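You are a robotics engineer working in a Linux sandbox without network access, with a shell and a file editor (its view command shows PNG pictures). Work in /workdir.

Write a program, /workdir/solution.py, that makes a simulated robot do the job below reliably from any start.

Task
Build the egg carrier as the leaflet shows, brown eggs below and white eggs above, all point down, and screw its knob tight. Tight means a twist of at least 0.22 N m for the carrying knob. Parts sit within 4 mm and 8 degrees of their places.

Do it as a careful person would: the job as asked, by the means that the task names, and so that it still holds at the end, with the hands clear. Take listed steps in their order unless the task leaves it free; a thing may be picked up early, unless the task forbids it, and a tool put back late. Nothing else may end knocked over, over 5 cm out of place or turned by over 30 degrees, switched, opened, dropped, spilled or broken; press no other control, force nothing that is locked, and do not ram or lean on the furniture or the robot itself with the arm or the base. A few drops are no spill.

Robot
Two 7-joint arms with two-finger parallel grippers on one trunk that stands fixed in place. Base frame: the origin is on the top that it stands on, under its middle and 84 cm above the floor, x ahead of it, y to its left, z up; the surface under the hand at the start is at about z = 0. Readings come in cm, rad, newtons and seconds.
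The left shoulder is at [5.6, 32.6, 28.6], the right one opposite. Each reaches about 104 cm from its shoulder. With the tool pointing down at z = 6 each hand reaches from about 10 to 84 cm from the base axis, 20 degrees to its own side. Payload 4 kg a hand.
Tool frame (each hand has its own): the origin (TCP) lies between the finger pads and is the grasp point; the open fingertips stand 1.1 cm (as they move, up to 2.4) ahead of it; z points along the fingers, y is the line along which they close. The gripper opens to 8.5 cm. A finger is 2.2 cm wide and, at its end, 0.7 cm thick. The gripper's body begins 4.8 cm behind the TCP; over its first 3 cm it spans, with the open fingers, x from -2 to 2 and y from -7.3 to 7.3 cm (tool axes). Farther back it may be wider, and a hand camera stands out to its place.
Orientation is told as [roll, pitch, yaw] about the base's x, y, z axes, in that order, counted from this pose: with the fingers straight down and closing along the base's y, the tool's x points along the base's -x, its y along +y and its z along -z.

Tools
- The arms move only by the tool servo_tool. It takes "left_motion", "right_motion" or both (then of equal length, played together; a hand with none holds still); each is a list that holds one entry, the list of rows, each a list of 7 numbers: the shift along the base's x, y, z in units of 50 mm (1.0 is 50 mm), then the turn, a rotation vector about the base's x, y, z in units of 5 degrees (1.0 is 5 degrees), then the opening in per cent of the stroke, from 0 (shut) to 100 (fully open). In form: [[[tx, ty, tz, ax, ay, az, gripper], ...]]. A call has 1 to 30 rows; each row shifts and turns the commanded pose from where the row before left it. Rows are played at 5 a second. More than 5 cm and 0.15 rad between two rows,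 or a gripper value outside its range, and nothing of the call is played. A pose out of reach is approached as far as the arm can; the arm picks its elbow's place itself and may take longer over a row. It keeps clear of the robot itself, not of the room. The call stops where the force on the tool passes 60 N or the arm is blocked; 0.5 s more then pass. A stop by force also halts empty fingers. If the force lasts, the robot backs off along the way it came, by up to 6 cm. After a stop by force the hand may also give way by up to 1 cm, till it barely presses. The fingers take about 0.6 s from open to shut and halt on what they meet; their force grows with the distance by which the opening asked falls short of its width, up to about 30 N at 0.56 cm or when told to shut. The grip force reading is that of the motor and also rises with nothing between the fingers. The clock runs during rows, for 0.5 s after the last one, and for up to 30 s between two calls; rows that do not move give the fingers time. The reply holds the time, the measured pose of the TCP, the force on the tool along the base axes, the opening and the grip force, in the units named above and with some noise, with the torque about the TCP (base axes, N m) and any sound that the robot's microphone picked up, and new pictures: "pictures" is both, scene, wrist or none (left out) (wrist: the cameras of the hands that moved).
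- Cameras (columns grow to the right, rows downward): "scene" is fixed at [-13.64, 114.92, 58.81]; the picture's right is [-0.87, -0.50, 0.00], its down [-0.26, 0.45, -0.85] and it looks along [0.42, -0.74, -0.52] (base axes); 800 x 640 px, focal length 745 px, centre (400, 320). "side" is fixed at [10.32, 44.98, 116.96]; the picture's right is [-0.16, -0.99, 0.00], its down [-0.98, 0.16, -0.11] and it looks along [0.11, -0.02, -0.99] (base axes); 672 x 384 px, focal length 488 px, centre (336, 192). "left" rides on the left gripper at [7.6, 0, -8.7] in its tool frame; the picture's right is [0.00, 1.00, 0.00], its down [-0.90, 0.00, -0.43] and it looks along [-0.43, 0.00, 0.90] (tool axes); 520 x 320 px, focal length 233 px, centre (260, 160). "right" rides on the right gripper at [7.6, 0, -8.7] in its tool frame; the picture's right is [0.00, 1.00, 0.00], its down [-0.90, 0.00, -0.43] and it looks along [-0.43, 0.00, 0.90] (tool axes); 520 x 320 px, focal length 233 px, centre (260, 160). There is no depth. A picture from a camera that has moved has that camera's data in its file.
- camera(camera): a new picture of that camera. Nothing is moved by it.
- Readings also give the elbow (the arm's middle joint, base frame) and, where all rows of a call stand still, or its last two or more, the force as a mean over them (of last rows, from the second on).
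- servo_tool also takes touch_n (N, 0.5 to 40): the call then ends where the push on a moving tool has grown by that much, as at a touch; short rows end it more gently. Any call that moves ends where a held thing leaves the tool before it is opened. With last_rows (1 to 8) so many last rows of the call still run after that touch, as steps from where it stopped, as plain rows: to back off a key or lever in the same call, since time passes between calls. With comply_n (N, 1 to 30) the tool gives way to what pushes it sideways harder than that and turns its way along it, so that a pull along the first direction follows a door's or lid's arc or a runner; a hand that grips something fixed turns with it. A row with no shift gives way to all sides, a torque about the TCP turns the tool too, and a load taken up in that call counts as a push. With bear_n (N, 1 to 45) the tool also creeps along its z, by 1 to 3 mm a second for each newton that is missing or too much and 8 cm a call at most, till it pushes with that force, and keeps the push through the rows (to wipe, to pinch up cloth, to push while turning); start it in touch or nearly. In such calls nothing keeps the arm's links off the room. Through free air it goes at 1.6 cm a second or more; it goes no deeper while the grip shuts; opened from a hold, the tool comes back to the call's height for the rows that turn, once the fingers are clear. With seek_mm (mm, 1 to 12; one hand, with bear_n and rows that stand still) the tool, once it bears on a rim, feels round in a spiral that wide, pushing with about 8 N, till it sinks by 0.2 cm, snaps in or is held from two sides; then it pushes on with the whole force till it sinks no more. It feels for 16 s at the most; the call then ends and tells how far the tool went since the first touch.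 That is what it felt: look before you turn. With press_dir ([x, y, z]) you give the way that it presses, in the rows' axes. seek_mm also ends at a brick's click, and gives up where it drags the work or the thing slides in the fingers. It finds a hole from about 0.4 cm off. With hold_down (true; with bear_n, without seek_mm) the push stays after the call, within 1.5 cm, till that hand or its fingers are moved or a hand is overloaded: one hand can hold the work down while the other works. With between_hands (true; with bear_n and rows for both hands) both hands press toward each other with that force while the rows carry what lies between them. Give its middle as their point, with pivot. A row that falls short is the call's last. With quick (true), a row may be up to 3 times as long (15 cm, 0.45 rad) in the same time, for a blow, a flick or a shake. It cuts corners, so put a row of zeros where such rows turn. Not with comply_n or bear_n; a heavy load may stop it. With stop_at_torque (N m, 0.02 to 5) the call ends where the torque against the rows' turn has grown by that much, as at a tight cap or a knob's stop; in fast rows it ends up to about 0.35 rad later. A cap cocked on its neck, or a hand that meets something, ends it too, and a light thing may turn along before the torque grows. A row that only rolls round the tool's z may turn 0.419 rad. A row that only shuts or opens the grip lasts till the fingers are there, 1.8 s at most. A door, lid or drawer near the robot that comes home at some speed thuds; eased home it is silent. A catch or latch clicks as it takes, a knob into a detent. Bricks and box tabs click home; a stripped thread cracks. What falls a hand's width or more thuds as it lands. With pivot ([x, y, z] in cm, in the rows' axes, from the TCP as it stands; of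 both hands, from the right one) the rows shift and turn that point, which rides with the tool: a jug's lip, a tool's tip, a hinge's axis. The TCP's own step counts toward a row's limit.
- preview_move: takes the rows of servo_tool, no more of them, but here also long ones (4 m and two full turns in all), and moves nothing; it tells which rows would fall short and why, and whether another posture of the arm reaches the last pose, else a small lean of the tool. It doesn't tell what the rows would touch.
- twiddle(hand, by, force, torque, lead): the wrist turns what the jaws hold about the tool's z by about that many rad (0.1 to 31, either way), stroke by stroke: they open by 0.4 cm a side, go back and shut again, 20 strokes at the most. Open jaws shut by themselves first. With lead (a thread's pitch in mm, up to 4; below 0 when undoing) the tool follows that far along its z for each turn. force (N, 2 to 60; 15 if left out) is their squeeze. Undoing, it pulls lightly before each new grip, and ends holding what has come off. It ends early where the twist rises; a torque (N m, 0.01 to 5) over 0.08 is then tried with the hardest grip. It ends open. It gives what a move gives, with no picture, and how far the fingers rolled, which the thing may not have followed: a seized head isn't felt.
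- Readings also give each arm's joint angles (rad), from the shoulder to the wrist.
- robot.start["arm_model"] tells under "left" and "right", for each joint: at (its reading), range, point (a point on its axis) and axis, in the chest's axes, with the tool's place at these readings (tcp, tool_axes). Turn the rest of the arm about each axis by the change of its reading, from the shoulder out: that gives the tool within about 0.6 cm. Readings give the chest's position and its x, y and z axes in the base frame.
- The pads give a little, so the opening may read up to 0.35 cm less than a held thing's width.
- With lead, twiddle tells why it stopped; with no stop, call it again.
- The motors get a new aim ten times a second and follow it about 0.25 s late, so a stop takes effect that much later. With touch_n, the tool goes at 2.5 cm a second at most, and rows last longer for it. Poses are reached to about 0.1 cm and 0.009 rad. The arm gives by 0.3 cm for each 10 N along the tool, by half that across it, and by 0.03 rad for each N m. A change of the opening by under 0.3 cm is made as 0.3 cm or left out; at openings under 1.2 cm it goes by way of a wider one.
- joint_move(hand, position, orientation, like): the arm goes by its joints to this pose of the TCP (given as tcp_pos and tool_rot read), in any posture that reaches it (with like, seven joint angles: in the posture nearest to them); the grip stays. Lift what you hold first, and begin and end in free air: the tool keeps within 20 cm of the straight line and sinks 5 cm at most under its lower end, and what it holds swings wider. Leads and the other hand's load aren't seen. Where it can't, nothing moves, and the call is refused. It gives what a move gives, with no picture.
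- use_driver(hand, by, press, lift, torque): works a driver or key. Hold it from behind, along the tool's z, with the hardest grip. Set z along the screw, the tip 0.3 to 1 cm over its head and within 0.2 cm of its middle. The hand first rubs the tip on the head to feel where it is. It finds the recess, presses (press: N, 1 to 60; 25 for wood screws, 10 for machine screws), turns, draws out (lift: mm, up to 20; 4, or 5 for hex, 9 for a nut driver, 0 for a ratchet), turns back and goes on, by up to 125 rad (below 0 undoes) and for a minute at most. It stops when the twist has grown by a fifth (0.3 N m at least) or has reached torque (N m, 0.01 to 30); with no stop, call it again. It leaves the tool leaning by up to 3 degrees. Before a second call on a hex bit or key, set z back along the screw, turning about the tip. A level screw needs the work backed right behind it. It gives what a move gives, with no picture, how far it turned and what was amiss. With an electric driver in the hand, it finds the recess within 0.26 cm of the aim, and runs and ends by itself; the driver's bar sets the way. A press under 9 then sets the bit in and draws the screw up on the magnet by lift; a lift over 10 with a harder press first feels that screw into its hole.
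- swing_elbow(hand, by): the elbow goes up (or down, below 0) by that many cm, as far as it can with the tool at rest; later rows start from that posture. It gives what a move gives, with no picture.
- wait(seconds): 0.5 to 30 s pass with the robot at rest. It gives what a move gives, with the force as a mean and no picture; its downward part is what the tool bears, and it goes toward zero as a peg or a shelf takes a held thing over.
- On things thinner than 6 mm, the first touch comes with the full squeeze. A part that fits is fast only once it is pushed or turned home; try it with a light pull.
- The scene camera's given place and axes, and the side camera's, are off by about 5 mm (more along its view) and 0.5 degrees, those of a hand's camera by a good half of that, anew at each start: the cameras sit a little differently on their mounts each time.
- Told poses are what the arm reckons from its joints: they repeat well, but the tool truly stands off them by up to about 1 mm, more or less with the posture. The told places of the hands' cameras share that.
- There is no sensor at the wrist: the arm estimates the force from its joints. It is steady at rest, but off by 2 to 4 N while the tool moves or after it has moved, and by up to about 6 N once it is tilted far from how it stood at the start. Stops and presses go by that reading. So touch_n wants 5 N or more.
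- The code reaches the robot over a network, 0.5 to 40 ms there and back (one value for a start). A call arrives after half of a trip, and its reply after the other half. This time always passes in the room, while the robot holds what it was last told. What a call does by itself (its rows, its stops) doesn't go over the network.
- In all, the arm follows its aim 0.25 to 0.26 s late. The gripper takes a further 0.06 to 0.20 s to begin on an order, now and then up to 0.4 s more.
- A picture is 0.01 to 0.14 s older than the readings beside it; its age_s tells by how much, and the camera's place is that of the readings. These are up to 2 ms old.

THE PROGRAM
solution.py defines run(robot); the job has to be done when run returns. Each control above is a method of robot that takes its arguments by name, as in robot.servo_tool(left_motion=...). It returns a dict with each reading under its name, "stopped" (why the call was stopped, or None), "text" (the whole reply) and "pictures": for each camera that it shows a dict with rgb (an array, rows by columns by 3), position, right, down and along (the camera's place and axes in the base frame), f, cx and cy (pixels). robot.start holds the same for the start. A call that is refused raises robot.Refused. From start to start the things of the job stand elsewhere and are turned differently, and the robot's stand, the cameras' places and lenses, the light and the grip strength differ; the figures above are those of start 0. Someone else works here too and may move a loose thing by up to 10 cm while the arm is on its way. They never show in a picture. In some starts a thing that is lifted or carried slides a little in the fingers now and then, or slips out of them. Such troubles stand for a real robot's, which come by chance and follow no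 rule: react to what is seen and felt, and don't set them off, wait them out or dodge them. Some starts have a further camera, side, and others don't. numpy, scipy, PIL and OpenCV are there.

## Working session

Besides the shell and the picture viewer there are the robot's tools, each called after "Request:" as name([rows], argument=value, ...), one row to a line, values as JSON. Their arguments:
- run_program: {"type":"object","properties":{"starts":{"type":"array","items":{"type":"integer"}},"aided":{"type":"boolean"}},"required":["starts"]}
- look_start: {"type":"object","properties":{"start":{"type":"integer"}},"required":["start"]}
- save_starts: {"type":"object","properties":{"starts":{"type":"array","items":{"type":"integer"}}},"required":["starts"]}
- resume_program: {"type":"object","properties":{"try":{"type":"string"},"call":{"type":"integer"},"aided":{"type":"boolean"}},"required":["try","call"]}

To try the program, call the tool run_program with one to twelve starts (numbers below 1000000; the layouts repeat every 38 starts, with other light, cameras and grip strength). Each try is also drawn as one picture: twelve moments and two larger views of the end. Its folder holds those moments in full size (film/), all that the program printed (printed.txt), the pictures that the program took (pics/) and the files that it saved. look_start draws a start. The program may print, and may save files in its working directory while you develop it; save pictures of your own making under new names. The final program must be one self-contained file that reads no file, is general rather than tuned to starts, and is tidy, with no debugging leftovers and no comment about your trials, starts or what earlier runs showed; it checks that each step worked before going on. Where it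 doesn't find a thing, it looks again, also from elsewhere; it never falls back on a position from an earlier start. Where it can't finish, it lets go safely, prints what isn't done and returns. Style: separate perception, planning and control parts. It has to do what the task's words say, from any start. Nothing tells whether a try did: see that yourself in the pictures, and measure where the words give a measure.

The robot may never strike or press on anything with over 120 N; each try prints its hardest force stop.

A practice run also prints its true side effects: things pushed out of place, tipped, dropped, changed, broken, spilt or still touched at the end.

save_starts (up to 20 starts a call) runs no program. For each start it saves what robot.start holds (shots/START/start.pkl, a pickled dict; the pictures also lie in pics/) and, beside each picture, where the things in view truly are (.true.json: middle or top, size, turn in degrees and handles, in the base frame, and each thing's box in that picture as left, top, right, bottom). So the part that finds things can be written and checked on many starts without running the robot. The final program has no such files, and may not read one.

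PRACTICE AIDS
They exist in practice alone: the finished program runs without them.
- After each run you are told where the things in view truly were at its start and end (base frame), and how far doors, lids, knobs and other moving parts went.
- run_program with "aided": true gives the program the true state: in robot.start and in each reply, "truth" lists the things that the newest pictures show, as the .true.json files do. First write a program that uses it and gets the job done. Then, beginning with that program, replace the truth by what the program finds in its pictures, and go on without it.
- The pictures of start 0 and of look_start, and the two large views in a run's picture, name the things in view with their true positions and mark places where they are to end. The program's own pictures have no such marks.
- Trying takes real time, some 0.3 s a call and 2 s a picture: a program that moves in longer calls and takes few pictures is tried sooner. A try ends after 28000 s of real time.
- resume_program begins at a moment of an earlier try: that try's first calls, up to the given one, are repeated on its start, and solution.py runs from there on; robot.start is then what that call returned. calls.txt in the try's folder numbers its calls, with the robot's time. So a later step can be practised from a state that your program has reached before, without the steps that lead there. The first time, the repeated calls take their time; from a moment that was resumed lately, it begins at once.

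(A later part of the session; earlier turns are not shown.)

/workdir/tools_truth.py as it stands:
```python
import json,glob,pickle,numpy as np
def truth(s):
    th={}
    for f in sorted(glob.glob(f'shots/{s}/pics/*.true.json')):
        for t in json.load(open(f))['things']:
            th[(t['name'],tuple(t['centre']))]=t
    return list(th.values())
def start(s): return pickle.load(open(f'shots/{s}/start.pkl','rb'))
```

```bash
cd /workdir; python3 -c "
from tools_truth import *
for s in range(38):
    T=truth(s)
    tray=[t for t in T if 'egg' in t['name'] and 'plate' not in t['name'] and abs(t['centre'][2]-4.6)<.15 and t['tilt']<5]
    C=np.array([t['centre'] for t in tray])
    print(s,'tray',len(tray),C.min(0),C.max(0),set(t['yaw'] for t in tray),set(t['tilt'] for t in tray))
    for t in sorted(T,key=lambda t:t['name']):
        if t not in tray: print('     ',t['name'],t['centre'],'yaw',t['yaw'],'tilt',t['tilt'])
"
```

```text
0 tray 9 [24.  64.8  4.6] [42.  76.8  4.6] {-90.0} {0}
      brown egg [9.3, 72.6, 2.3] yaw 95.0 tilt 114
      egg plate [38.5, 16.5, 2.5] yaw -90.0 tilt 0
      egg plate [26.5, -6.7, 2.5] yaw 63.0 tilt 0
      long spacer [36.3, 58.5, 3.5] yaw -176.0 tilt 0
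      short spacer [15.6, 43.9, 1.0] yaw -92.0 tilt 90
      white egg [46.4, 51.1, 4.2] yaw -175.0 tilt 0
      white egg [37.8, 50.8, 4.2] yaw -20.0 tilt 0
1 tray 10 [24.  44.8  4.6] [42.  56.8  4.6] {-90.0} {0}
      brown egg [36.3, 19.5, 4.2] yaw 48.0 tilt 0
      egg plate [38.5, -3.5, 2.5] yaw -90.0 tilt 0
      egg plate [17.3, 2.1, 2.4] yaw -52.0 tilt 10
      long spacer [30.7, 17.4, 3.5] yaw 91.0 tilt 0
      short spacer [38.2, 13.1, 2.4] yaw -137.0 tilt 0
      white egg [54.5, 49.1, 2.1] yaw 156.0 tilt 76
2 tray 11 [24.  34.8  4.6] [42.  46.8  4.6] {-90.0} {0}
      egg plate [27.5, -3.6, 2.5] yaw -145.0 tilt 0
      egg plate [28.3, -37.5, 2.4] yaw 98.0 tilt 10
      long spacer [38.0, -21.8, 3.5] yaw -103.0 tilt 0
      short spacer [41.4, -11.1, 2.4] yaw -47.0 tilt 0
      white egg [59.3, 43.0, 2.3] yaw 127.0 tilt 114
3 tray 8 [24.  84.8  4.6] [42.  96.8  4.6] {-90.0} {0}
      brown egg [43.3, 74.6, 4.2] yaw 68.0 tilt 0
      brown egg [20.0, 58.8, 4.2] yaw -164.0 tilt 0
      egg plate [36.7, 43.8, 2.5] yaw 9.0 tilt 0
      egg plate [18.8, 17.3, 2.5] yaw -92.0 tilt 0
      long spacer [29.0, 61.3, 3.5] yaw -60.0 tilt 0
      short spacer [39.1, 57.5, 2.4] yaw 162.0 tilt 0
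      white egg [47.2, 67.5, 4.2] yaw -8.0 tilt 0
      white egg [53.8, 95.8, 2.2] yaw 63.0 tilt 93
4 tray 11 [24.  64.8  4.6] [42.  76.8  4.6] {-90.0} {0}
      brown egg [20.3, 39.8, 4.2] yaw -138.0 tilt 0
      egg plate [23.2, 22.7, 2.5] yaw -27.0 tilt 0
      egg plate [21.5, 1.0, 2.5] yaw 71.0 tilt 0
      long spacer [43.7, 25.2, 3.5] yaw 80.0 tilt 0
      short spacer [39.5, 42.8, 2.4] yaw 42.0 tilt 0
5 tray 9 [24.  64.8  4.6] [42.  76.8  4.6] {-90.0} {0}
      brown egg [31.8, 38.4, 4.2] yaw 91.0 tilt 0
      brown egg [18.1, 40.8, 4.2] yaw 23.0 tilt 0
      egg plate [33.5, 18.0, 2.5] yaw -87.0 tilt 0
      egg plate [20.2, -1.0, 2.5] yaw 78.0 tilt 0
      long spacer [18.7, 24.2, 3.5] yaw 165.0 tilt 0
      short spacer [30.9, 33.8, 2.4] yaw -9.0 tilt 0
      white egg [40.0, 38.7, 4.2] yaw 47.0 tilt 0
6 tray 11 [24.  64.8  4.6] [42.  76.8  4.6] {-90.0} {0}
      egg plate [21.4, 29.3, 2.5] yaw 92.0 tilt 0
      egg plate [22.1, -1.4, 2.5] yaw -46.0 tilt 0
      long spacer [42.8, 13.5, 3.5] yaw -156.0 tilt 0
      short spacer [37.9, 24.1, 2.4] yaw -125.0 tilt 0
      white egg [38.4, 41.6, 4.2] yaw 79.0 tilt 0
7 tray 10 [24.  64.8  4.6] [42.  76.8  4.6] {-90.0} {0}
      brown egg [12.4, 72.1, 2.2] yaw 104.0 tilt 93
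      egg plate [38.5, 16.5, 2.5] yaw -90.0 tilt 0
      egg plate [27.2, -6.6, 2.5] yaw -86.0 tilt 0
      long spacer [20.1, 11.6, 3.5] yaw -24.0 tilt 0
      short spacer [19.1, 24.3, 2.4] yaw -29.0 tilt 0
      white egg [53.6, 67.5, 2.3] yaw 118.0 tilt 114
8 tray 10 [24.  64.8  4.6] [42.  76.8  4.6] {-90.0} {0}
      brown egg [19.8, 39.8, 4.2] yaw 113.0 tilt 0
      egg plate [29.2, 21.3, 2.5] yaw 179.0 tilt 0
      egg plate [32.2, -7.6, 2.4] yaw 65.0 tilt 10
      long spacer [32.8, 33.1, 3.5] yaw 126.0 tilt 0
      short spacer [25.3, 40.2, 2.4] yaw 168.0 tilt 0
      white egg [36.4, 40.1, 4.2] yaw 155.0 tilt 0
9 tray 11 [24.  64.8  4.6] [42.  76.8  4.6] {-90.0} {0}
      brown egg [18.3, 40.3, 4.2] yaw -148.0 tilt 0
      egg plate [40.6, 13.3, 2.5] yaw 10.0 tilt 0
      egg plate [19.1, -2.0, 2.5] yaw -80.0 tilt 0
      long spacer [29.2, 38.6, 3.5] yaw -157.0 tilt 0
      short spacer [15.9, 56.8, 1.0] yaw 94.0 tilt 90
10 tray 11 [24.  44.8  4.6] [42.  56.8  4.6] {-90.0} {0}
      brown egg [28.3, 18.5, 4.2] yaw 72.0 tilt 0
      egg plate [38.5, -3.5, 2.5] yaw -90.0 tilt 0
      egg plate [26.8, -24.2, 2.5] yaw 88.0 tilt 0
      long spacer [50.0, 20.2, 2.3] yaw -173.0 tilt 48
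      short spacer [15.9, 16.7, 1.0] yaw -93.0 tilt 90
11 tray 9 [24.  44.8  4.6] [42.  56.8  4.6] {-90.0} {0}
      egg plate [40.1, -5.4, 2.5] yaw -176.0 tilt 0
      egg plate [20.4, -16.6, 2.5] yaw -171.0 tilt 0
      long spacer [25.2, -4.5, 3.5] yaw -8.0 tilt 0
      short spacer [21.6, -0.7, 2.4] yaw -85.0 tilt 0
      white egg [18.1, 20.2, 4.2] yaw 51.0 tilt 0
      white egg [45.4, 29.2, 4.2] yaw 138.0 tilt 0
      white egg [45.4, 19.0, 4.2] yaw 35.0 tilt 0
12 tray 10 [24.  54.8  4.6] [42.  66.8  4.6] {-90.0} {0}
      brown egg [29.9, 29.5, 4.2] yaw 22.0 tilt 0
      egg plate [24.5, 14.8, 2.5] yaw -6.0 tilt 0
      egg plate [18.5, -9.7, 2.5] yaw -62.0 tilt 0
      long spacer [45.8, 10.1, 3.5] yaw 71.0 tilt 0
      short spacer [37.2, 21.6, 2.4] yaw 50.0 tilt 0
      white egg [53.0, 51.7, 2.1] yaw -84.0 tilt 89
13 tray 9 [24.  64.8  4.6] [42.  76.8  4.6] {-90.0} {0}
      egg plate [28.8, 21.6, 2.5] yaw 96.0 tilt 0
      egg plate [25.9, -5.5, 2.5] yaw -168.0 tilt 0
      long spacer [47.7, 2.0, 3.5] yaw -42.0 tilt 0
      short spacer [46.3, 23.6, 2.4] yaw -17.0 tilt 0
      white egg [24.0, 35.6, 4.2] yaw -168.0 tilt 0
      white egg [38.3, 39.3, 4.2] yaw 118.0 tilt 0
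      white egg [46.3, 37.6, 4.2] yaw 12.0 tilt 0
14 tray 12 [24.  44.8  4.6] [42.  56.8  4.6] {-90.0} {0}
      egg plate [17.3, 10.1, 2.4] yaw 36.0 tilt 10
      egg plate [19.4, -19.8, 2.5] yaw 97.0 tilt 0
      long spacer [43.1, 0.5, 3.5] yaw 159.0 tilt 0
      short spacer [47.1, 1.5, 2.4] yaw 65.0 tilt 0
15 tray 10 [24.  64.8  4.6] [42.  76.8  4.6] {-90.0} {0}
      brown egg [25.3, 40.2, 4.2] yaw 146.0 tilt 0
      egg plate [38.5, 16.5, 2.5] yaw -90.0 tilt 0
      egg plate [18.4, -1.4, 2.5] yaw 19.0 tilt 0
      long spacer [29.4, 32.0, 3.5] yaw 170.0 tilt 0
      short spacer [27.9, 16.5, 2.4] yaw 54.0 tilt 0
      white egg [47.1, 40.8, 4.2] yaw -93.0 tilt 0
16 tray 10 [24.  64.8  4.6] [42.  76.8  4.6] {-90.0} {0}
      brown egg [40.1, 49.8, 4.2] yaw 72.0 tilt 0
      brown egg [47.0, 53.3, 4.2] yaw 93.0 tilt 0
      egg plate [38.5, 16.5, 2.5] yaw -90.0 tilt 0
      egg plate [26.8, 1.8, 2.5] yaw -90.0 tilt 0
      long spacer [25.7, 13.3, 3.5] yaw 44.0 tilt 0
      short spacer [21.8, 27.2, 2.4] yaw 79.0 tilt 0
17 tray 11 [24.  44.8  4.6] [42.  56.8  4.6] {-90.0} {0}
      brown egg [3.6, 44.1, 2.1] yaw -101.0 tilt 81
      egg plate [38.5, -3.5, 2.5] yaw -90.0 tilt 0
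      egg plate [17.7, -12.3, 2.5] yaw 149.0 tilt 10
      long spacer [37.0, 16.9, 3.5] yaw 10.0 tilt 0
      short spacer [30.9, 21.5, 2.4] yaw -15.0 tilt 0
18 tray 11 [24.  64.8  4.6] [42.  76.8  4.6] {-90.0} {0}
      brown egg [33.7, 34.2, 4.2] yaw 72.0 tilt 0
      egg plate [38.5, 16.5, 2.5] yaw -90.0 tilt 0
      egg plate [18.2, 0.6, 2.5] yaw -159.0 tilt 0
      long spacer [42.1, 4.9, 3.5] yaw 70.0 tilt 0
      short spacer [28.4, 30.0, 2.4] yaw -159.0 tilt 0
19 tray 10 [24.  44.8  4.6] [42.  56.8  4.6] {-90.0} {0}
      brown egg [6.6, 53.8, 2.3] yaw 53.0 tilt 114
      brown egg [24.0, 20.0, 4.2] yaw 165.0 tilt 0
      egg plate [38.5, -3.5, 2.5] yaw -90.0 tilt 0
      egg plate [28.1, -26.5, 2.5] yaw 179.0 tilt 0
      long spacer [25.6, -7.3, 3.5] yaw -1.0 tilt 0
      short spacer [18.4, 15.0, 2.4] yaw -2.0 tilt 0
20 tray 10 [24.  64.8  4.6] [42.  76.8  4.6] {-90.0} {0}
      brown egg [8.5, 47.7, 2.1] yaw -147.0 tilt 79
      egg plate [22.4, 21.3, 2.5] yaw -90.0 tilt 0
      egg plate [21.3, 2.4, 2.5] yaw -96.0 tilt 0
      long spacer [44.3, 26.5, 3.5] yaw -30.0 tilt 0
      short spacer [33.6, 19.2, 2.4] yaw -59.0 tilt 0
      white egg [55.0, 67.4, 2.3] yaw -83.0 tilt 113
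21 tray 10 [24.  84.8  4.6] [42.  96.8  4.6] {-90.0} {0}
      brown egg [21.1, 61.0, 4.2] yaw -150.0 tilt 0
      egg plate [38.5, 36.5, 2.5] yaw -90.0 tilt 0
      egg plate [24.5, 16.1, 2.5] yaw 0.0 tilt 0
      long spacer [32.5, 47.3, 3.5] yaw -51.0 tilt 0
      short spacer [22.7, 49.7, 2.4] yaw -84.0 tilt 0
      white egg [32.4, 59.3, 4.2] yaw 111.0 tilt 0
22 tray 11 [24.  44.8  4.6] [42.  56.8  4.6] {-90.0} {0}
      egg plate [26.9, 12.7, 2.5] yaw 87.0 tilt 0
      egg plate [23.4, -16.1, 2.5] yaw -122.0 tilt 0
      long spacer [41.4, -7.5, 3.5] yaw 137.0 tilt 0
      short spacer [18.4, 23.5, 2.4] yaw 100.0 tilt 0
      white egg [39.0, 21.6, 4.2] yaw -176.0 tilt 0
23 tray 10 [24.  64.8  4.6] [42.  76.8  4.6] {-90.0} {0}
      brown egg [33.0, 39.9, 4.2] yaw 154.0 tilt 0
      egg plate [38.5, 16.5, 2.5] yaw -90.0 tilt 0
      egg plate [23.6, -6.3, 2.5] yaw -38.0 tilt 0
      long spacer [36.4, 26.8, 3.5] yaw 164.0 tilt 0
      short spacer [39.4, 32.3, 2.4] yaw 93.0 tilt 0
      white egg [9.5, 53.8, 2.2] yaw 19.0 tilt 96
24 tray 11 [24.  64.8  4.6] [42.  76.8  4.6] {-90.0} {0}
      egg plate [38.5, 16.5, 2.5] yaw -90.0 tilt 0
      egg plate [18.8, 10.5, 2.5] yaw 17.0 tilt 0
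      long spacer [45.5, 39.7, 3.5] yaw 111.0 tilt 0
      short spacer [38.3, 34.3, 2.4] yaw 163.0 tilt 0
      white egg [31.8, 37.2, 4.2] yaw -161.0 tilt 0
25 tray 11 [24.  64.8  4.6] [42.  76.8  4.6] {-90.0} {0}
      brown egg [21.5, 31.3, 4.2] yaw 7.0 tilt 0
      egg plate [38.5, 16.5, 2.5] yaw -90.0 tilt 0
      egg plate [20.7, -5.6, 2.5] yaw 133.0 tilt 0
      long spacer [15.8, 41.6, 1.0] yaw 90.0 tilt 90
      short spacer [38.4, 35.8, 2.4] yaw -17.0 tilt 0
26 tray 10 [24.  74.8  4.6] [42.  86.8  4.6] {-90.0} {0}
      brown egg [26.2, 49.4, 4.2] yaw 29.0 tilt 0
      egg plate [38.5, 26.5, 2.5] yaw -90.0 tilt 0
      egg plate [17.7, 11.9, 2.5] yaw -178.0 tilt 10
      long spacer [31.0, 40.9, 3.5] yaw -110.0 tilt 0
      short spacer [40.1, 44.2, 2.4] yaw -15.0 tilt 0
      white egg [35.9, 49.5, 4.2] yaw 159.0 tilt 0
27 tray 9 [24.  64.8  4.6] [42.  76.8  4.6] {-90.0} {0}
      brown egg [12.6, 69.8, 2.2] yaw 94.0 tilt 92
      brown egg [7.2, 80.6, 2.3] yaw -140.0 tilt 113
      brown egg [11.7, 57.5, 2.1] yaw 44.0 tilt 84
      egg plate [22.8, 32.1, 2.5] yaw 38.0 tilt 0
      egg plate [22.0, 0.1, 2.5] yaw -19.0 tilt 0
      long spacer [39.6, 11.3, 3.5] yaw 2.0 tilt 0
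      short spacer [45.8, 43.6, 2.4] yaw -7.0 tilt 0
28 tray 11 [24.  64.8  4.6] [42.  76.8  4.6] {-90.0} {0}
      brown egg [25.4, 38.9, 4.2] yaw 129.0 tilt 0
      egg plate [37.7, 22.4, 2.5] yaw 172.0 tilt 0
      egg plate [21.2, -6.2, 2.5] yaw -111.0 tilt 0
      long spacer [45.1, 38.2, 3.5] yaw -19.0 tilt 0
      short spacer [19.1, 27.9, 2.4] yaw 175.0 tilt 0
29 tray 9 [24.  44.8  4.6] [42.  56.8  4.6] {-90.0} {0}
      brown egg [12.6, 28.8, 2.1] yaw 76.0 tilt 85
      brown egg [29.3, 17.8, 4.2] yaw 79.0 tilt 0
      egg plate [20.7, 2.3, 2.5] yaw 109.0 tilt 0
      egg plate [24.9, -22.3, 2.5] yaw -27.0 tilt 0
      long spacer [38.4, -2.2, 3.5] yaw 52.0 tilt 0
      short spacer [46.5, 16.0, 2.4] yaw -120.0 tilt 0
      white egg [57.1, 54.3, 2.3] yaw 170.0 tilt 114
30 tray 12 [24.  44.8  4.6] [42.  56.8  4.6] {-90.0} {0}
      egg plate [23.5, 1.5, 2.5] yaw 61.0 tilt 0
      egg plate [23.4, -26.7, 2.5] yaw 127.0 tilt 0
      long spacer [25.5, 17.5, 3.5] yaw 89.0 tilt 0
      short spacer [38.0, 15.8, 2.4] yaw 140.0 tilt 0
31 tray 11 [24.  84.8  4.6] [42.  96.8  4.6] {-90.0} {0}
      egg plate [38.5, 36.5, 2.5] yaw -90.0 tilt 0
      egg plate [25.1, 15.6, 2.5] yaw -170.0 tilt 0
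      long spacer [37.4, 24.0, 3.5] yaw -29.0 tilt 0
      short spacer [33.0, 52.4, 2.4] yaw 174.0 tilt 0
      white egg [36.3, 57.4, 4.2] yaw 167.0 tilt 0
32 tray 10 [24.  54.8  4.6] [42.  66.8  4.6] {-90.0} {0}
      brown egg [25.4, 29.1, 4.2] yaw -43.0 tilt 0
      egg plate [26.3, 12.7, 2.5] yaw 5.0 tilt 0
      egg plate [25.6, -17.7, 2.4] yaw 10.0 tilt 10
      long spacer [14.7, 26.1, 1.0] yaw -80.0 tilt 90
      short spacer [45.3, 19.2, 2.4] yaw 88.0 tilt 0
      white egg [40.7, 28.8, 4.2] yaw 114.0 tilt 0
33 tray 9 [24.  64.8  4.6] [42.  76.8  4.6] {-90.0} {0}
      egg plate [38.5, 16.5, 2.5] yaw -90.0 tilt 0
      egg plate [31.2, -6.3, 2.5] yaw -138.0 tilt 0
      long spacer [34.6, 30.7, 3.5] yaw 111.0 tilt 0
      short spacer [45.9, 39.0, 2.4] yaw -178.0 tilt 0
      white egg [38.4, 40.5, 4.2] yaw 100.0 tilt 0
      white egg [38.6, 55.0, 4.2] yaw 71.0 tilt 0
      white egg [41.9, 48.1, 4.2] yaw 158.0 tilt 0
34 tray 12 [24.  44.8  4.6] [42.  56.8  4.6] {-90.0} {0}
      egg plate [22.9, 12.1, 2.5] yaw 59.0 tilt 0
      egg plate [20.1, -17.5, 2.5] yaw 97.0 tilt 0
      long spacer [47.8, 11.2, 3.5] yaw 103.0 tilt 0
      short spacer [37.1, -4.7, 2.4] yaw -88.0 tilt 0
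35 tray 10 [24.  44.8  4.6] [42.  56.8  4.6] {-90.0} {0}
      egg plate [38.5, -3.5, 2.5] yaw -90.0 tilt 0
      egg plate [18.5, 1.9, 2.5] yaw 84.0 tilt 0
      long spacer [46.7, 18.1, 3.5] yaw 19.0 tilt 0
      short spacer [30.7, 18.1, 2.4] yaw 41.0 tilt 0
      white egg [37.4, 14.6, 4.2] yaw 141.0 tilt 0
      white egg [52.6, 51.5, 2.1] yaw -69.0 tilt 85
36 tray 8 [24.  54.8  4.6] [42.  66.8  4.6] {-90.0} {0}
      egg plate [39.4, 0.5, 2.5] yaw 93.0 tilt 0
      egg plate [18.6, -10.8, 2.5] yaw -146.0 tilt 0
      long spacer [21.6, 23.5, 3.5] yaw 71.0 tilt 0
      short spacer [47.8, 18.9, 2.4] yaw 127.0 tilt 0
      white egg [52.8, 54.2, 2.1] yaw 119.0 tilt 82
      white egg [37.3, 39.7, 4.2] yaw -156.0 tilt 0
      white egg [44.9, 43.8, 4.2] yaw -140.0 tilt 0
      white egg [37.2, 47.6, 4.2] yaw 178.0 tilt 0
37 tray 11 [24.  64.8  4.6] [42.  76.8  4.6] {-90.0} {0}
      brown egg [9.0, 64.8, 2.3] yaw -135.0 tilt 109
      egg plate [38.5, 16.5, 2.5] yaw -90.0 tilt 0
      egg plate [29.3, -7.2, 2.5] yaw -90.0 tilt 10
      long spacer [23.6, 26.5, 3.5] yaw 40.0 tilt 0
      short spacer [27.9, 34.6, 2.4] yaw -47.0 tilt 0
```

```bash
cd /workdir; cat > tl.py <<'E'
import json,glob,pickle,numpy as np,cv2
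from PIL import Image
from tools_truth import *
def loadpic(path):
    c=json.load(open(path.replace('.png','.json')))
    c={k:(np.array(v,float) if isinstance(v,list) else v) for k,v in c.items()}
    c['rgb']=np.array(Image.open(path).convert('RGB'))
    return c
def ray(c,u,v):
    d=c['along']+c['right']*(u-c['cx'])/c['f']+c['down']*(v-c['cy'])/c['f']
    return d/np.linalg.norm(d)
def onz(c,u,v,z):
    d=ray(c,u,v); return c['position']+d*(z-c['position'][2])/d[2]
def proj(c,P):
    P=np.asarray(P,float)-c['position']
    w=P@c['along']
    return np.stack([c['cx']+c['f']*(P@c['right'])/w,c['cy']+c['f']*(P@c['down'])/w],-1)
def tri(obs):
    A=np.zeros((3,3));b=np.zeros(3)
    for c,u,v in obs:
        d=ray(c,u,v);M=np.eye(3)-np.outer(d,d);A+=M;b+=M@c['position']
    return np.linalg.solve(A,b)
def topdown(c,z,x0,x1,y0,y1,s):
    xs=np.arange(x1,x0,-1/s);ys=np.arange(y1,y0,-1/s)
    X,Y=np.meshgrid(xs,ys,indexing='ij')
    uv=proj(c,np.stack([X,Y,X*0+z],-1)).astype(np.float32)-.5
    return cv2.remap(c['rgb'],uv[...,0],uv[...,1],cv2.INTER_LINEAR)
def sheet(ims,cols,path,scale=1):
    ims=[cv2.resize(i,None,fx=scale,fy=scale,interpolation=cv2.INTER_CUBIC if scale>1 else cv2.INTER_AREA) if scale!=1 else i for i in ims]
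    h=max(i.shape[0] for i in ims);w=max(i.shape[1] for i in ims)
    rows=(len(ims)+cols-1)//cols
    out=np.zeros((rows*h,cols*w,3),np.uint8)
    for k,i in enumerate(ims): out[k//cols*h:k//cols*h+i.shape[0],k%cols*w:k%cols*w+i.shape[1]]=i
    Image.fromarray(out).save(path)
E
python3 -c "
from tl import *
P=start(0)['pictures'];s=P['scene'];l=P['left'];r=P['right'];sd=P['side']
print('leaf bottom',onz(s,228,351,0),onz(s,385,238,0))
print('base',onz(s,379,387,2.4),onz(l,320,42,2.4))
print('rodtop',tri([(s,378,255),(l,369,37)]))
print('mat',onz(s,297,596,1.4),onz(s,79,481,1.4),onz(s,447,204,1.4))
print('leaf top', tri([(s,308,83),(r,296,320)]))
ims=[]
for k in [0,1,2,3,8,10,14,17,27,29,32,36]:
    d=start(k);T=truth(k);y0=min(t['centre'][1] for t in T if abs(t['centre'][2]-4.6)<.1)
    im=topdown(d['pictures']['side'],2,-10,75,y0-90,y0+35,4).copy()
    cv2.putText(im,str(k),(5,20),0,.7,(255,0,255),2)
    ims.append(im)
sheet(ims,3,'view/a.png')
"
```

```text
leaf bottom [50.77621567 51.07629582  0.        ] [5.04917021e+01 8.15071171e+00 7.10542736e-15]
base [26.18918908 50.50251512  2.4       ] [26.47347416 51.18157025  2.4       ]
rodtop [26.16291967 51.07240487 21.27791249]
mat [16.90845645 80.48769643  1.4       ] [46.44714276 80.16599743  1.4       ] [46.31874557 -8.7809207   1.4       ]
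leaf top [62.1047996  11.07633392 24.77678853]
```

View /workdir/view/a.png

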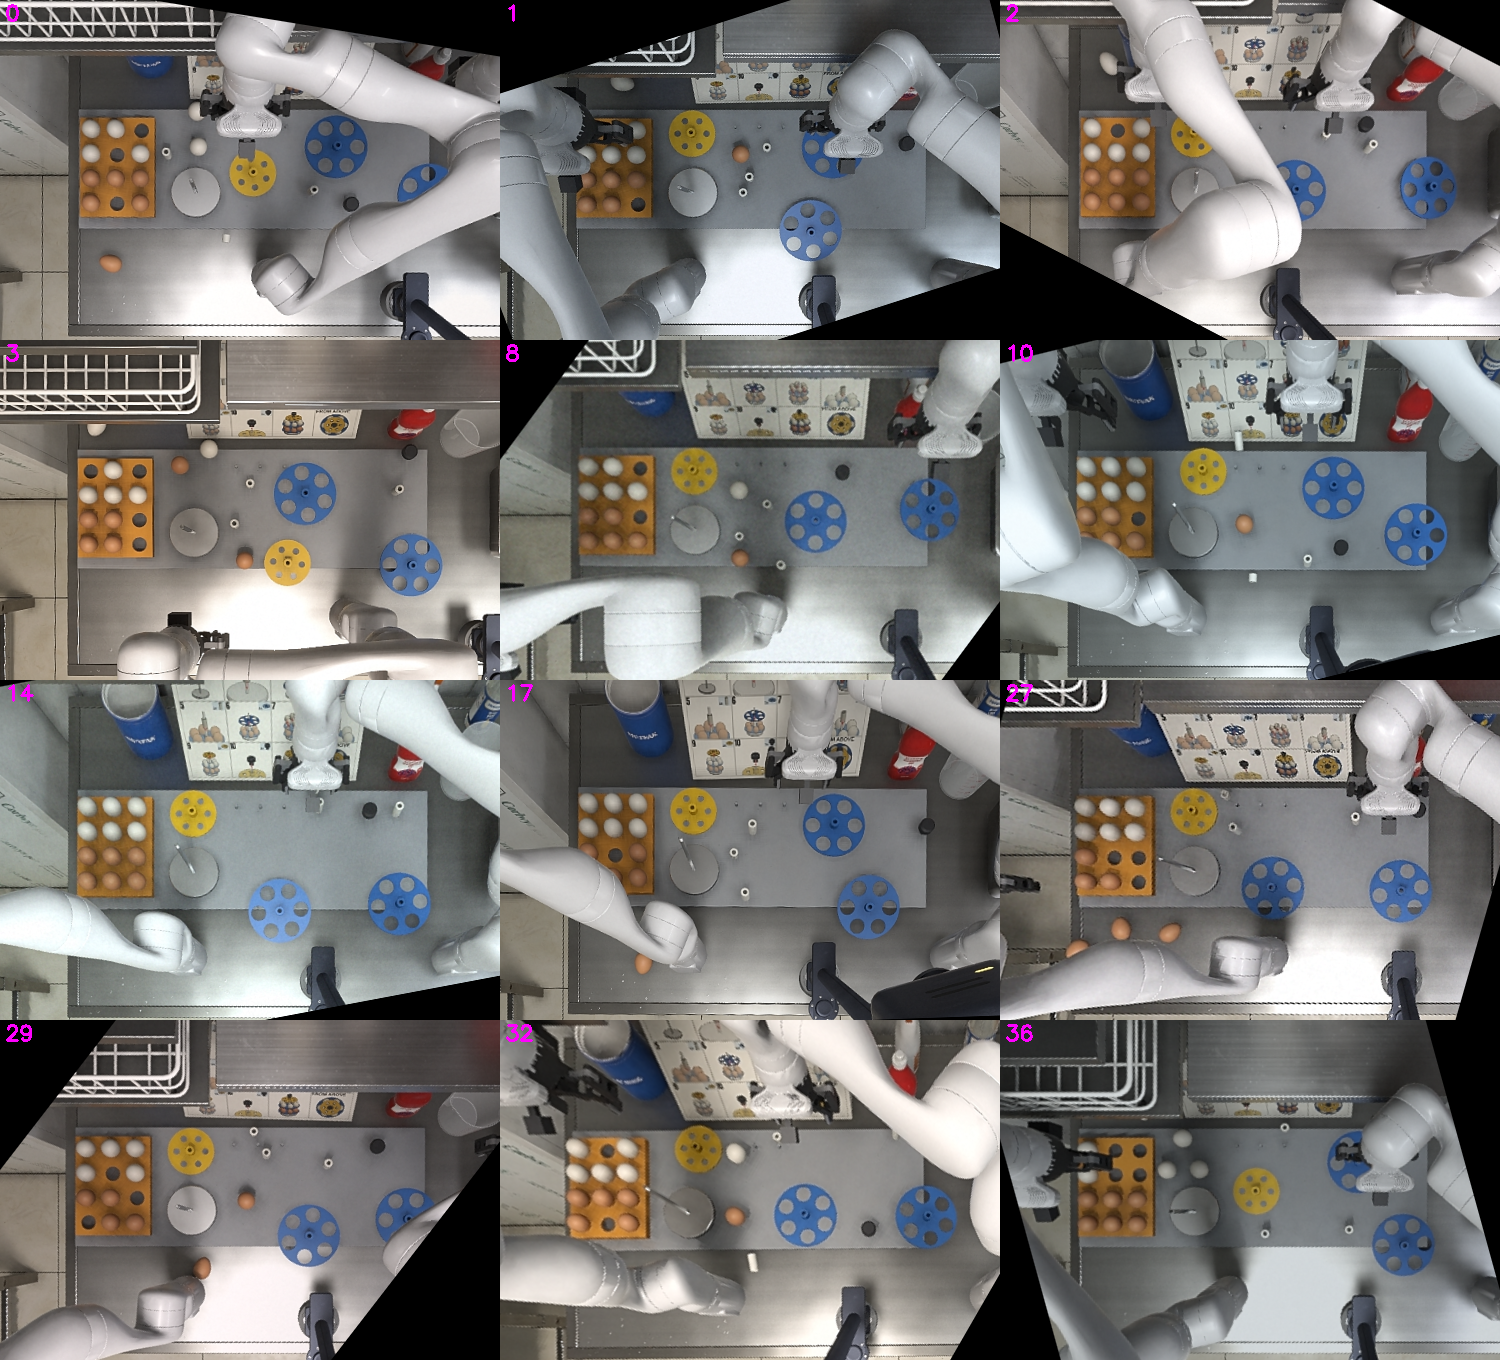

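```bash
cd /workdir; cat > base_x.py <<'E'
import time, pickle
import numpy as np, cv2
from scipy.spatial.transform import Rotation as Rot
R0=np.diag([-1.,1,-1])
def rpy(r): return Rot.from_euler('xyz',r).as_matrix()@R0
def deg(r,p,y): return rpy(np.radians([r,p,y]))
CAM_P=np.array([7.66,0,-8.62]); 
CAM_A=np.array([-0.4288,0,0.9034])
class Arm:
    def __init__(s,robot,side):
        s.robot=robot;s.side=side;s.r=robot.start;s.grip=100.;s.sync()
    def sync(s):
        s.p,s.R=s.pose()
    def pose(s):
        return np.array(s.r[s.side+'_tcp_pos']),rpy(s.r[s.side+'_tool_rot'])
    def rows(s,p,R,step=3.,turn=.1):
        dp=np.array(p,float)-s.p;w=Rot.from_matrix(R@s.R.T).as_rotvec()
        n=max(1,int(np.ceil(max(np.linalg.norm(dp)/step,np.linalg.norm(w)/turn))))
        s.p=np.array(p,float);s.R=R
        return [list(dp/5/n)+list(np.degrees(w)/5/n)+[s.grip] for _ in range(n)]
    def play(s,rows,**k):
        for i in range(0,len(rows),30):
            s.r=s.robot.servo_tool(**{s.side+'_motion':[[[float(x) for x in r] for r in rows[i:i+30]]]},**k)
            if s.r['stopped']:
                print('STOP',s.r['stopped']);s.sync();break
        return s.r
    def go(s,p,R=None,step=3.,turn=.1,**k):
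        if R is None:R=s.R
        s.play(s.rows(p,R,step,turn),**k)
        a,B=s.pose()
        print(s.side,'go',np.round(p,2),'err',np.round(a-p,2),np.round(Rot.from_matrix(B@R.T).as_rotvec(),3),'q',s.r[s.side+'_joint angles'],'F',s.r[s.side+'_force'],'t',s.r['time_s'])
        return s.r
    def fingers(s,g,n=2):
        s.grip=g;s.play([[0]*6+[g]]*n)
        print('grip',g,s.r[s.side+'_gripper_width'],s.r[s.side+'_gripper_force'])
    def shot(s):
        return s.robot.camera(camera=s.side)['pictures'][s.side]
    def look(s,target,dist,R):
        cam=np.array(target,float)-dist*(R@CAM_A)
        s.go(cam-R@CAM_P,R)
        return s.shot()
E
cat base_x.py > solution.py; cat >> solution.py <<'E'
def run(robot):
    L=Arm(robot,'left');Rr=Arm(robot,'right')
    Rr.go([35,-25,32])
    print(Rr.r['text'])
    for y in (43,30,17):
        L.look([57,y,13],27,deg(0,-35,0))
    for y in (17,30,43):
        L.look([54,y,7],21,deg(0,-35,0))
    for y in (43,30,17):
        L.look([59,y,18],21,deg(0,-35,0))
    print(robot.camera(camera='scene')['text'])
    L.go([36,20,30],deg(0,0,0))
    L.go([42,16.5,12],deg(0,10,0));L.shot()
    L.go([42,16.5,30],deg(0,0,0))
    L.go([30,51,28],deg(0,0,0));L.shot()
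    L.go([32,51,24.5],deg(0,10,0));L.shot()
    L.go([35,70,20],deg(0,10,0));L.shot()
    L.go([35,70,30],deg(0,0,0));L.shot()
    print(L.r['text'])
E
```

```text
(no output)
```

Request:
run_program(starts=[0], aided=true)

```text
start 0: the program ran to its end; ended at 28 s after 32 calls; force stops 0; side effects: dish rack is still touched; picture: runs/003_start0/film.png
truly, at the start (base frame, cm): short spacer middle [15.6, 43.9, 1.0], turned -92.0 degrees; egg plate middle [38.5, 16.5, 2.5], turned -90.0 degrees; brown egg middle [24.0, 76.8, 4.6], turned -90.0 degrees; brown egg middle [9.3, 72.6, 2.3], turned 95.0 degrees; brown egg middle [24.0, 64.8, 4.6], turned -90.0 degrees; brown egg middle [30.0, 76.8, 4.6], turned -90.0 degrees; brown egg middle [30.0, 70.8, 4.6], turned -90.0 degrees; brown egg middle [30.0, 64.8, 4.6], turned -90.0 degrees; long spacer middle [36.3, 58.5, 3.5], turned -176.0 degrees; egg plate middle [26.5, -6.7, 2.5], turned 63.0 degrees; white egg middle [36.0, 76.8, 4.6], turned -90.0 degrees; white egg middle [46.4, 51.1, 4.2], turned -175.0 degrees; white egg middle [36.0, 64.8, 4.6], turned -90.0 degrees; white egg middle [42.0, 76.8, 4.6], turned -90.0 degrees; white egg middle [42.0, 70.8, 4.6], turned -90.0 degrees; white egg middle [37.8, 50.8, 4.2], turned -20.0 degrees
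truly, at the end (base frame, cm): short spacer middle [15.6, 43.9, 1.0], turned -92.0 degrees; egg plate middle [38.5, 16.5, 2.5], turned -90.0 degrees; brown egg middle [24.0, 76.8, 4.6], turned -90.0 degrees; brown egg middle [9.3, 72.6, 2.3], turned 95.0 degrees; brown egg middle [24.0, 64.8, 4.6], turned -90.0 degrees; brown egg middle [30.0, 76.8, 4.6], turned -90.0 degrees; brown egg middle [30.0, 70.8, 4.6], turned -90.0 degrees; brown egg middle [30.0, 64.8, 4.6], turned -90.0 degrees; long spacer middle [36.3, 58.5, 3.5], turned -176.0 degrees; egg plate middle [26.5, -6.7, 2.5], turned 63.0 degrees; white egg middle [36.0, 76.8, 4.6], turned -90.0 degrees; white egg middle [46.4, 51.1, 4.2], turned -175.0 degrees; white egg middle [36.0, 64.8, 4.6], turned -90.0 degrees; white egg middle [42.0, 76.8, 4.6], turned -90.0 degrees; white egg middle [42.0, 70.8, 4.6], turned -90.0 degrees; white egg middle [37.8, 50.8, 4.2], turned -20.0 degrees
1.784, -0.895, -1.079, 1.794, -0.784, 1.792, -2.438] F [1.0, 0.0, 0.1] t 19.3
STOP stopped in row 4 (left hand): the arm was blocked (hand on something outside); the commanded pose is now the measured one
left go [42.  16.5 12. ] err [-5.16  2.09 12.05] [ 0.003 -0.112 -0.   ] q [-1.845, -0.984, -1.215, 1.845, -0.862, 1.747, -2.435] F [0.9, 1.2, 1.0] t 21.4
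STOP stopped in row 3 (left hand): the arm was blocked (hand on something outside); the commanded pose is now the measured one
left go [42.  16.5 30. ] err [-2.39  0.37 -1.94] [-0.013  0.028  0.012] q [-1.868, -0.951, -1.199, 1.696, -0.883, 1.822, -2.529] F [-0.7, 0.5, 1.3] t 22.6
left go [30 51 28] err [ 0.02  0.05 -0.04] [ 0.002 -0.002 -0.004] q [-2.573, -0.494, -1.354, 1.908, -0.492, 1.372, -1.787] F [-0.8, -1.4, 0.1] t 25.6
left go [32.  51.  24.5] err [-0.16  0.24  0.22] [ 0.002 -0.008  0.009] q [-2.726, -0.658, -1.541, 1.833, -0.506, 1.422, -1.836] F [0.3, 0.6, 2.2] t 26.5
STOP stopped in row 2 (left hand): the arm was blocked (hand on something outside); the commanded pose is now the measured one
left go [35 70 20] err [ -3.06 -17.89   4.44] [ 0.005 -0.007  0.009] q [-2.758, -0.665, -1.555, 1.826, -0.513, 1.414, -1.82] F [0.6, -1.3, 0.9] t 27.4
STOP stopped in row 2 (left hand): the arm was blocked (hand on something outside); the commanded pose is now the measured one
left go [35 70 30] err [ -3.13 -17.34  -5.33] [-0.001  0.17   0.014] q [-2.784, -0.665, -1.562, 1.81, -0.511, 1.428, -1.813] F [0.4, 0.7, 1.4] t 28.2
time_s: 28.2
left_tcp_pos: [31.87, 52.66, 24.67]
left_tool_rot: [0.0, 0.17, 0.014]
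left_force: [0.4, 0.7, 1.4]
left_torque: [-0.14, 0.09, 0.05]
left_gripper_width: 8.53
left_gripper_force: 0.1
left_joint angles: [-2.784, -0.665, -1.562, 1.81, -0.511, 1.428, -1.813]
left_elbow: [30.39, 22.7, 61.29]
right_tcp_pos: [35.03, -24.95, 32.07]
right_tool_rot: [0.0, 0.0, 0.0]
right_force: [1.8, 0.1, -0.1]
right_torque: [0.07, 0.35, -0.08]
right_gripper_width: 8.53
right_gripper_force: 0.0
right_joint angles: [0.445, -0.014, 0.178, 1.831, 0.002, 1.326, 2.875]
right_elbow: [5.82, -33.69, 70.71]
left joints allow a turn about the tool's z of: [5.236, -1.92]
the left wrist leant on something, up to 34 N
chest position: [-0.0, -0.01, 28.6]
chest axes: [[1.0, 0.0, 0.0001], [0.0, 1.0, -0.0001], [-0.0001, 0.0001, 1.0]]
hardest press of base, trunk or arm so far: 61 N
stops so far: 4
stopped in row 2 (left hand): the arm was blocked (hand on something outside); the commanded pose is now the measured one
```

```bash
cd /workdir; ls runs/003_start0 runs/003_start0/*/; head -c 3500 runs/003_start0/printed.txt; head -c 1500 runs/003_start0/calls.txt
```

```text
runs/003_start0:
calls.txt
film
film.png
pics
printed.txt
solution.py

runs/003_start0/film/:
00_0s.png
01_6s.png
02_6s.png
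03_13s.png
04_13s.png
05_17s.png
06_17s.png
07_23s.png
08_23s.png
09_28s.png
10_28s.png
11_28s.png

runs/003_start0/pics/:
000_left.json
000_left.png
000_right.json
000_right.png
000_scene.json
000_scene.png
000_side.json
000_side.png
003_left.json
003_left.png
006_left.json
006_left.png
008_left.json
008_left.png
010_left.json
010_left.png
012_left.json
012_left.png
015_left.json
015_left.png
017_left.json
017_left.png
019_left.json
019_left.png
021_left.json
021_left.png
022_scene.json
022_scene.png
025_left.json
025_left.png
029_left.json
029_left.png
031_left.json
031_left.png
033_left.json
033_left.png
036_left.json
036_left.png
right go [ 35 -25  32] err [-0.01 -0.02  0.1 ] [0.002 0.    0.   ] q [0.443, -0.016, 0.18, 1.831, 0.0, 1.325, 2.876] F [1.7, -0.7, 0.7] t 2.9
time_s: 2.9
left_tcp_pos: [35.26, 41.35, 36.8]
left_tool_rot: [0.0, 0.0, -0.002]
left_force: [0.1, 0.0, 0.3]
left_torque: [0.0, 0.01, 0.02]
left_gripper_width: 8.53
left_gripper_force: 0.0
left_joint angles: [-2.295, -0.639, -1.108, 1.66, -0.574, 1.765, -1.984]
left_elbow: [22.3, 13.3, 62.01]
right_tcp_pos: [34.99, -25.02, 32.1]
right_tool_rot: [0.004, 0.0, 0.0]
right_force: [1.7, -0.7, 0.7]
right_torque: [0.2, 0.34, -0.12]
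right_gripper_width: 8.53
right_gripper_force: 0.0
right_joint angles: [0.443, -0.016, 0.18, 1.831, 0.0, 1.325, 2.876]
right_elbow: [5.82, -33.69, 70.71]
right joints allow a turn about the tool's z of: [5.934, -0.175]
chest position: [-0.0, -0.01, 28.6]
chest axes: [[1.0, -0.0001, 0.0], [0.0001, 1.0, 0.0], [0.0, 0.0, 1.0]]
left go [44.74 43.   23.67] err [-0.   -0.07  0.03] [-0.002 -0.003  0.001] q [-2.342, -0.56, -1.321, 2.297, -1.319, 1.079, -1.422] F [-1.0, 2.1, 1.0] t 4.8
left go [44.74 30.   23.67] err [-0.05 -0.06  0.02] [ 0.002 -0.003  0.005] q [-1.82, -0.806, -1.1, 2.347, -1.344, 1.093, -1.813] F [0.1, 2.0, -0.2] t 6.4
left go [44.74 17.   23.67] err [-0.09 -0.1   0.04] [ 0.002 -0.003  0.005] q [-1.524, -1.073, -1.08, 2.22, -1.323, 1.166, -2.321] F [-0.9, 1.1, 0.7] t 7.9
left go [46.96 17.   14.71] err [-0.12  0.01  0.03] [ 0.    -0.002  0.003] q [-1.655, -1.201, -1.332, 2.313, -1.644, 1.11, -2.152] F [-1.4, 0.2, 1.9] t 9.4
left go [46.96 30.   14.71] err [-0.06  0.    0.07] [-0.001 -0.002  0.002] q [-2.086, -1.054, -1.351, 2.452, -1.712, 1.251, -1.567] F [0.2, -1.3, 1.3] t 11.0
left go [46.96 43.   14.71] err [-0.04 -0.03  0.04] [-0.002 -0.002  0.002] q [-2.621, -0.967, -1.471, 2.398, -1.674, 1.403, -1.166] F [-2.0, 0.2, 0.5] t 12.7
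left go [51.96 43.   25.71] err [-0.38 -0.07 -0.3 ] [-0.007  0.007  0.009] q [-2.464, -0.857, -1.279, 2.093, -1.429, 1.4, -1.585] F [0.4, 0.7, 0.8] t 14.2
left go [51.96 30.   25.71] err [-0.06 -0.07  0.03] [ 0.002 -0.002  0.005] q [-2.056, -1.011, -1.117, 2.128, -1.438, 1.379, -1.909] F [-1.5, 0.8, 0.4] t 15.8
left go [51.96 17.   25.71] err [-0.02 -0.08  0.04] [ 0.003 -0.002  0.006] q [-1.775, -1.182, -1.065, 2.018, -1.428, 1.386, -2.332] F [-0.3, 0.9, 1.2] t 17.3
taken
left go [36 20 30] err [-0.03 -0.04  0.01] [ 0.    -0.002  0.002] q [-1.784, -0.895, -1.079, 1.794, -0.784, 1.792, -2.438] F [1.0, 0.0, 0.1] t 19.3
STOP stopped in row 4 (left hand): the arm was blocked (hand on something outside); the commanded pose is now the measured one
left go [42.  16.5 12. ] err [-5.16  2.09 12.05] [ 0.003 -0.112 -0.   ] q [-1.845, -0.984, -1.215, 1.845, -0.862, 1.747, -2.435] F [0.9, 1.2, 1.0] t 21.4
STOP stopped in row 3 (left hand): the arm was blocked (hand on something outside); the commanded pose is now the measured one
left go [42.  16.5 30. ] err [-2.39  0.37 -1.94] [-0.013  0.028  0.012] q [-1.868, -0.951, -1.199, 1.696, -0.883, 1.822, -2.529] F [-0.7, 0.5, 1.3] t 22.6
left go [30 51 28] err [ 0.02  0.05 -0.04] [ 0.002 -0.002 -0.004] q [-2.573, -0.494, -1.354, 1.908, -0.492, 1.372, -1.787] F [-0.8, -1.4, 0.1] t 25.6
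left go [32.  51.  24.5] err [-0.16  0.24  0.22] [ 0.002 -0.008  0.009] q [-2.726, -0.658, -1.541, 1.833, -0.506, 1.422, -1.836] F [0.3, 0.6, 2.2] t 26.5
STOP stopped in row 2 (left hand): the arm was blocked (hand on something outside); the commanded pose is now the measured one
left go [35 70 20] err [ -3.06 -17.89   4.44] [ 1 2.9 s servo_tool
2 4.8 s servo_tool
3 4.9 s camera
4 6.4 s servo_tool
5 6.4 s camera
6 7.9 s servo_tool
7 8.0 s camera
8 9.4 s servo_tool
9 9.4 s camera
10 11.0 s servo_tool
11 11.0 s camera
12 12.7 s servo_tool
13 12.7 s camera
14 14.2 s servo_tool
15 14.2 s camera
16 15.8 s servo_tool
17 15.8 s camera
18 17.3 s servo_tool
19 17.3 s camera
20 17.3 s camera
21 19.3 s servo_tool
22 21.4 s servo_tool
23 21.4 s camera
24 22.6 s servo_tool
25 25.6 s servo_tool
26 25.6 s camera
27 26.5 s servo_tool
28 26.5 s camera
29 27.4 s servo_tool
30 27.4 s camera
31 28.2 s servo_tool
32 28.2 s camera
```

View /workdir/runs/003_start0/film.png

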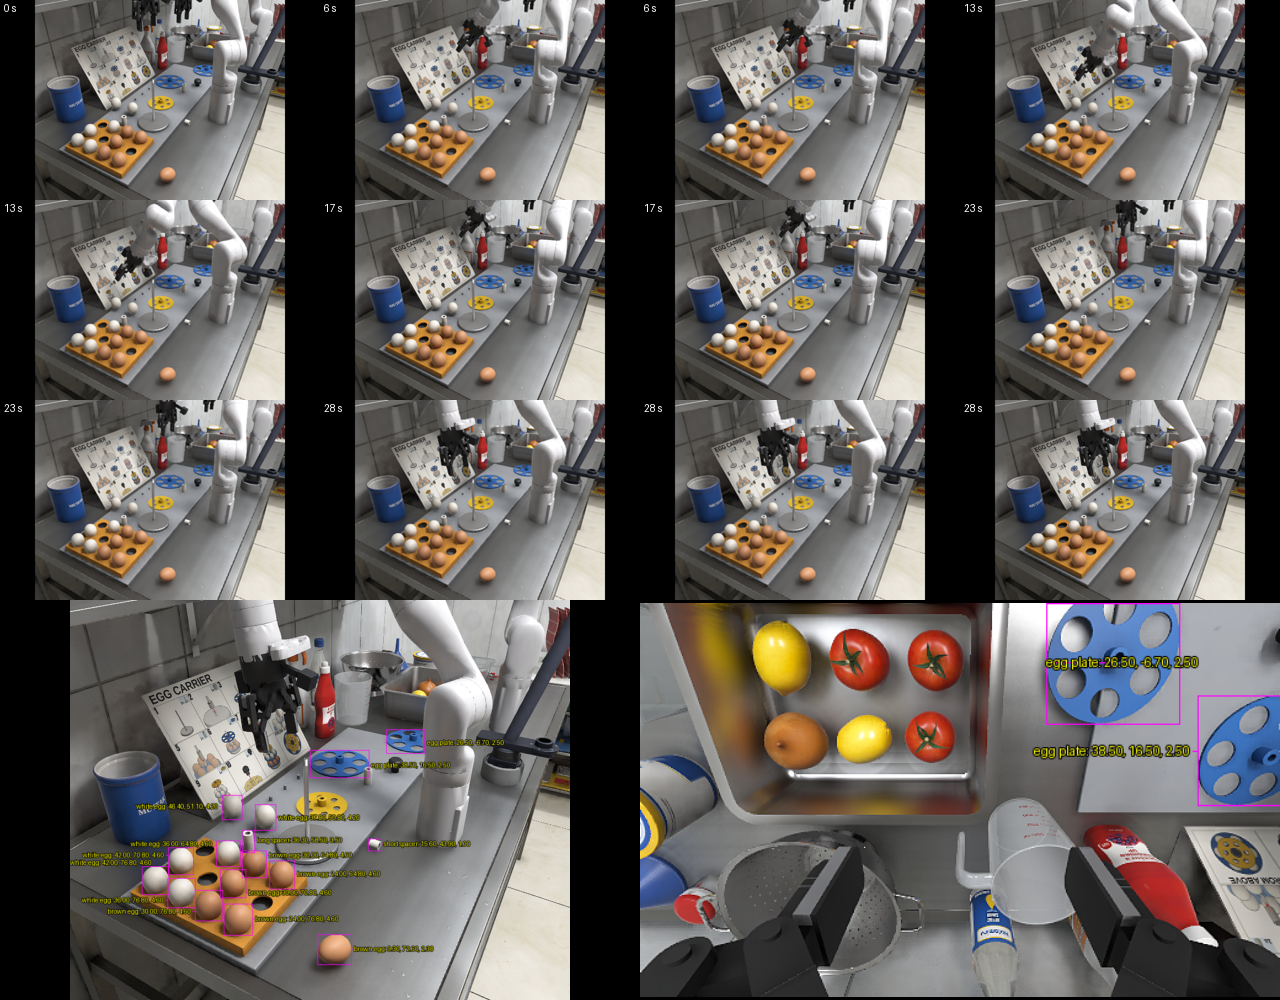

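```bash
cd /workdir; python3 -c "
from tl import *
d='runs/003_start0/pics/'
ims=[loadpic(d+f'{k:03d}_left.png')['rgb'][::-1,::-1] for k in (17,19,21,15,12,10)]
sheet([ims[0],ims[2],ims[3],ims[5]],2,'view/a.png',1.8)
ims=[]
for s in (6,8):
    ims.append(start(s)['pictures']['scene']['rgb'])
for s in (3,29):
    ims.append(start(s)['pictures']['side']['rgb'])
sheet(ims,2,'view/b.png')
"
```

```text
(no output)
```

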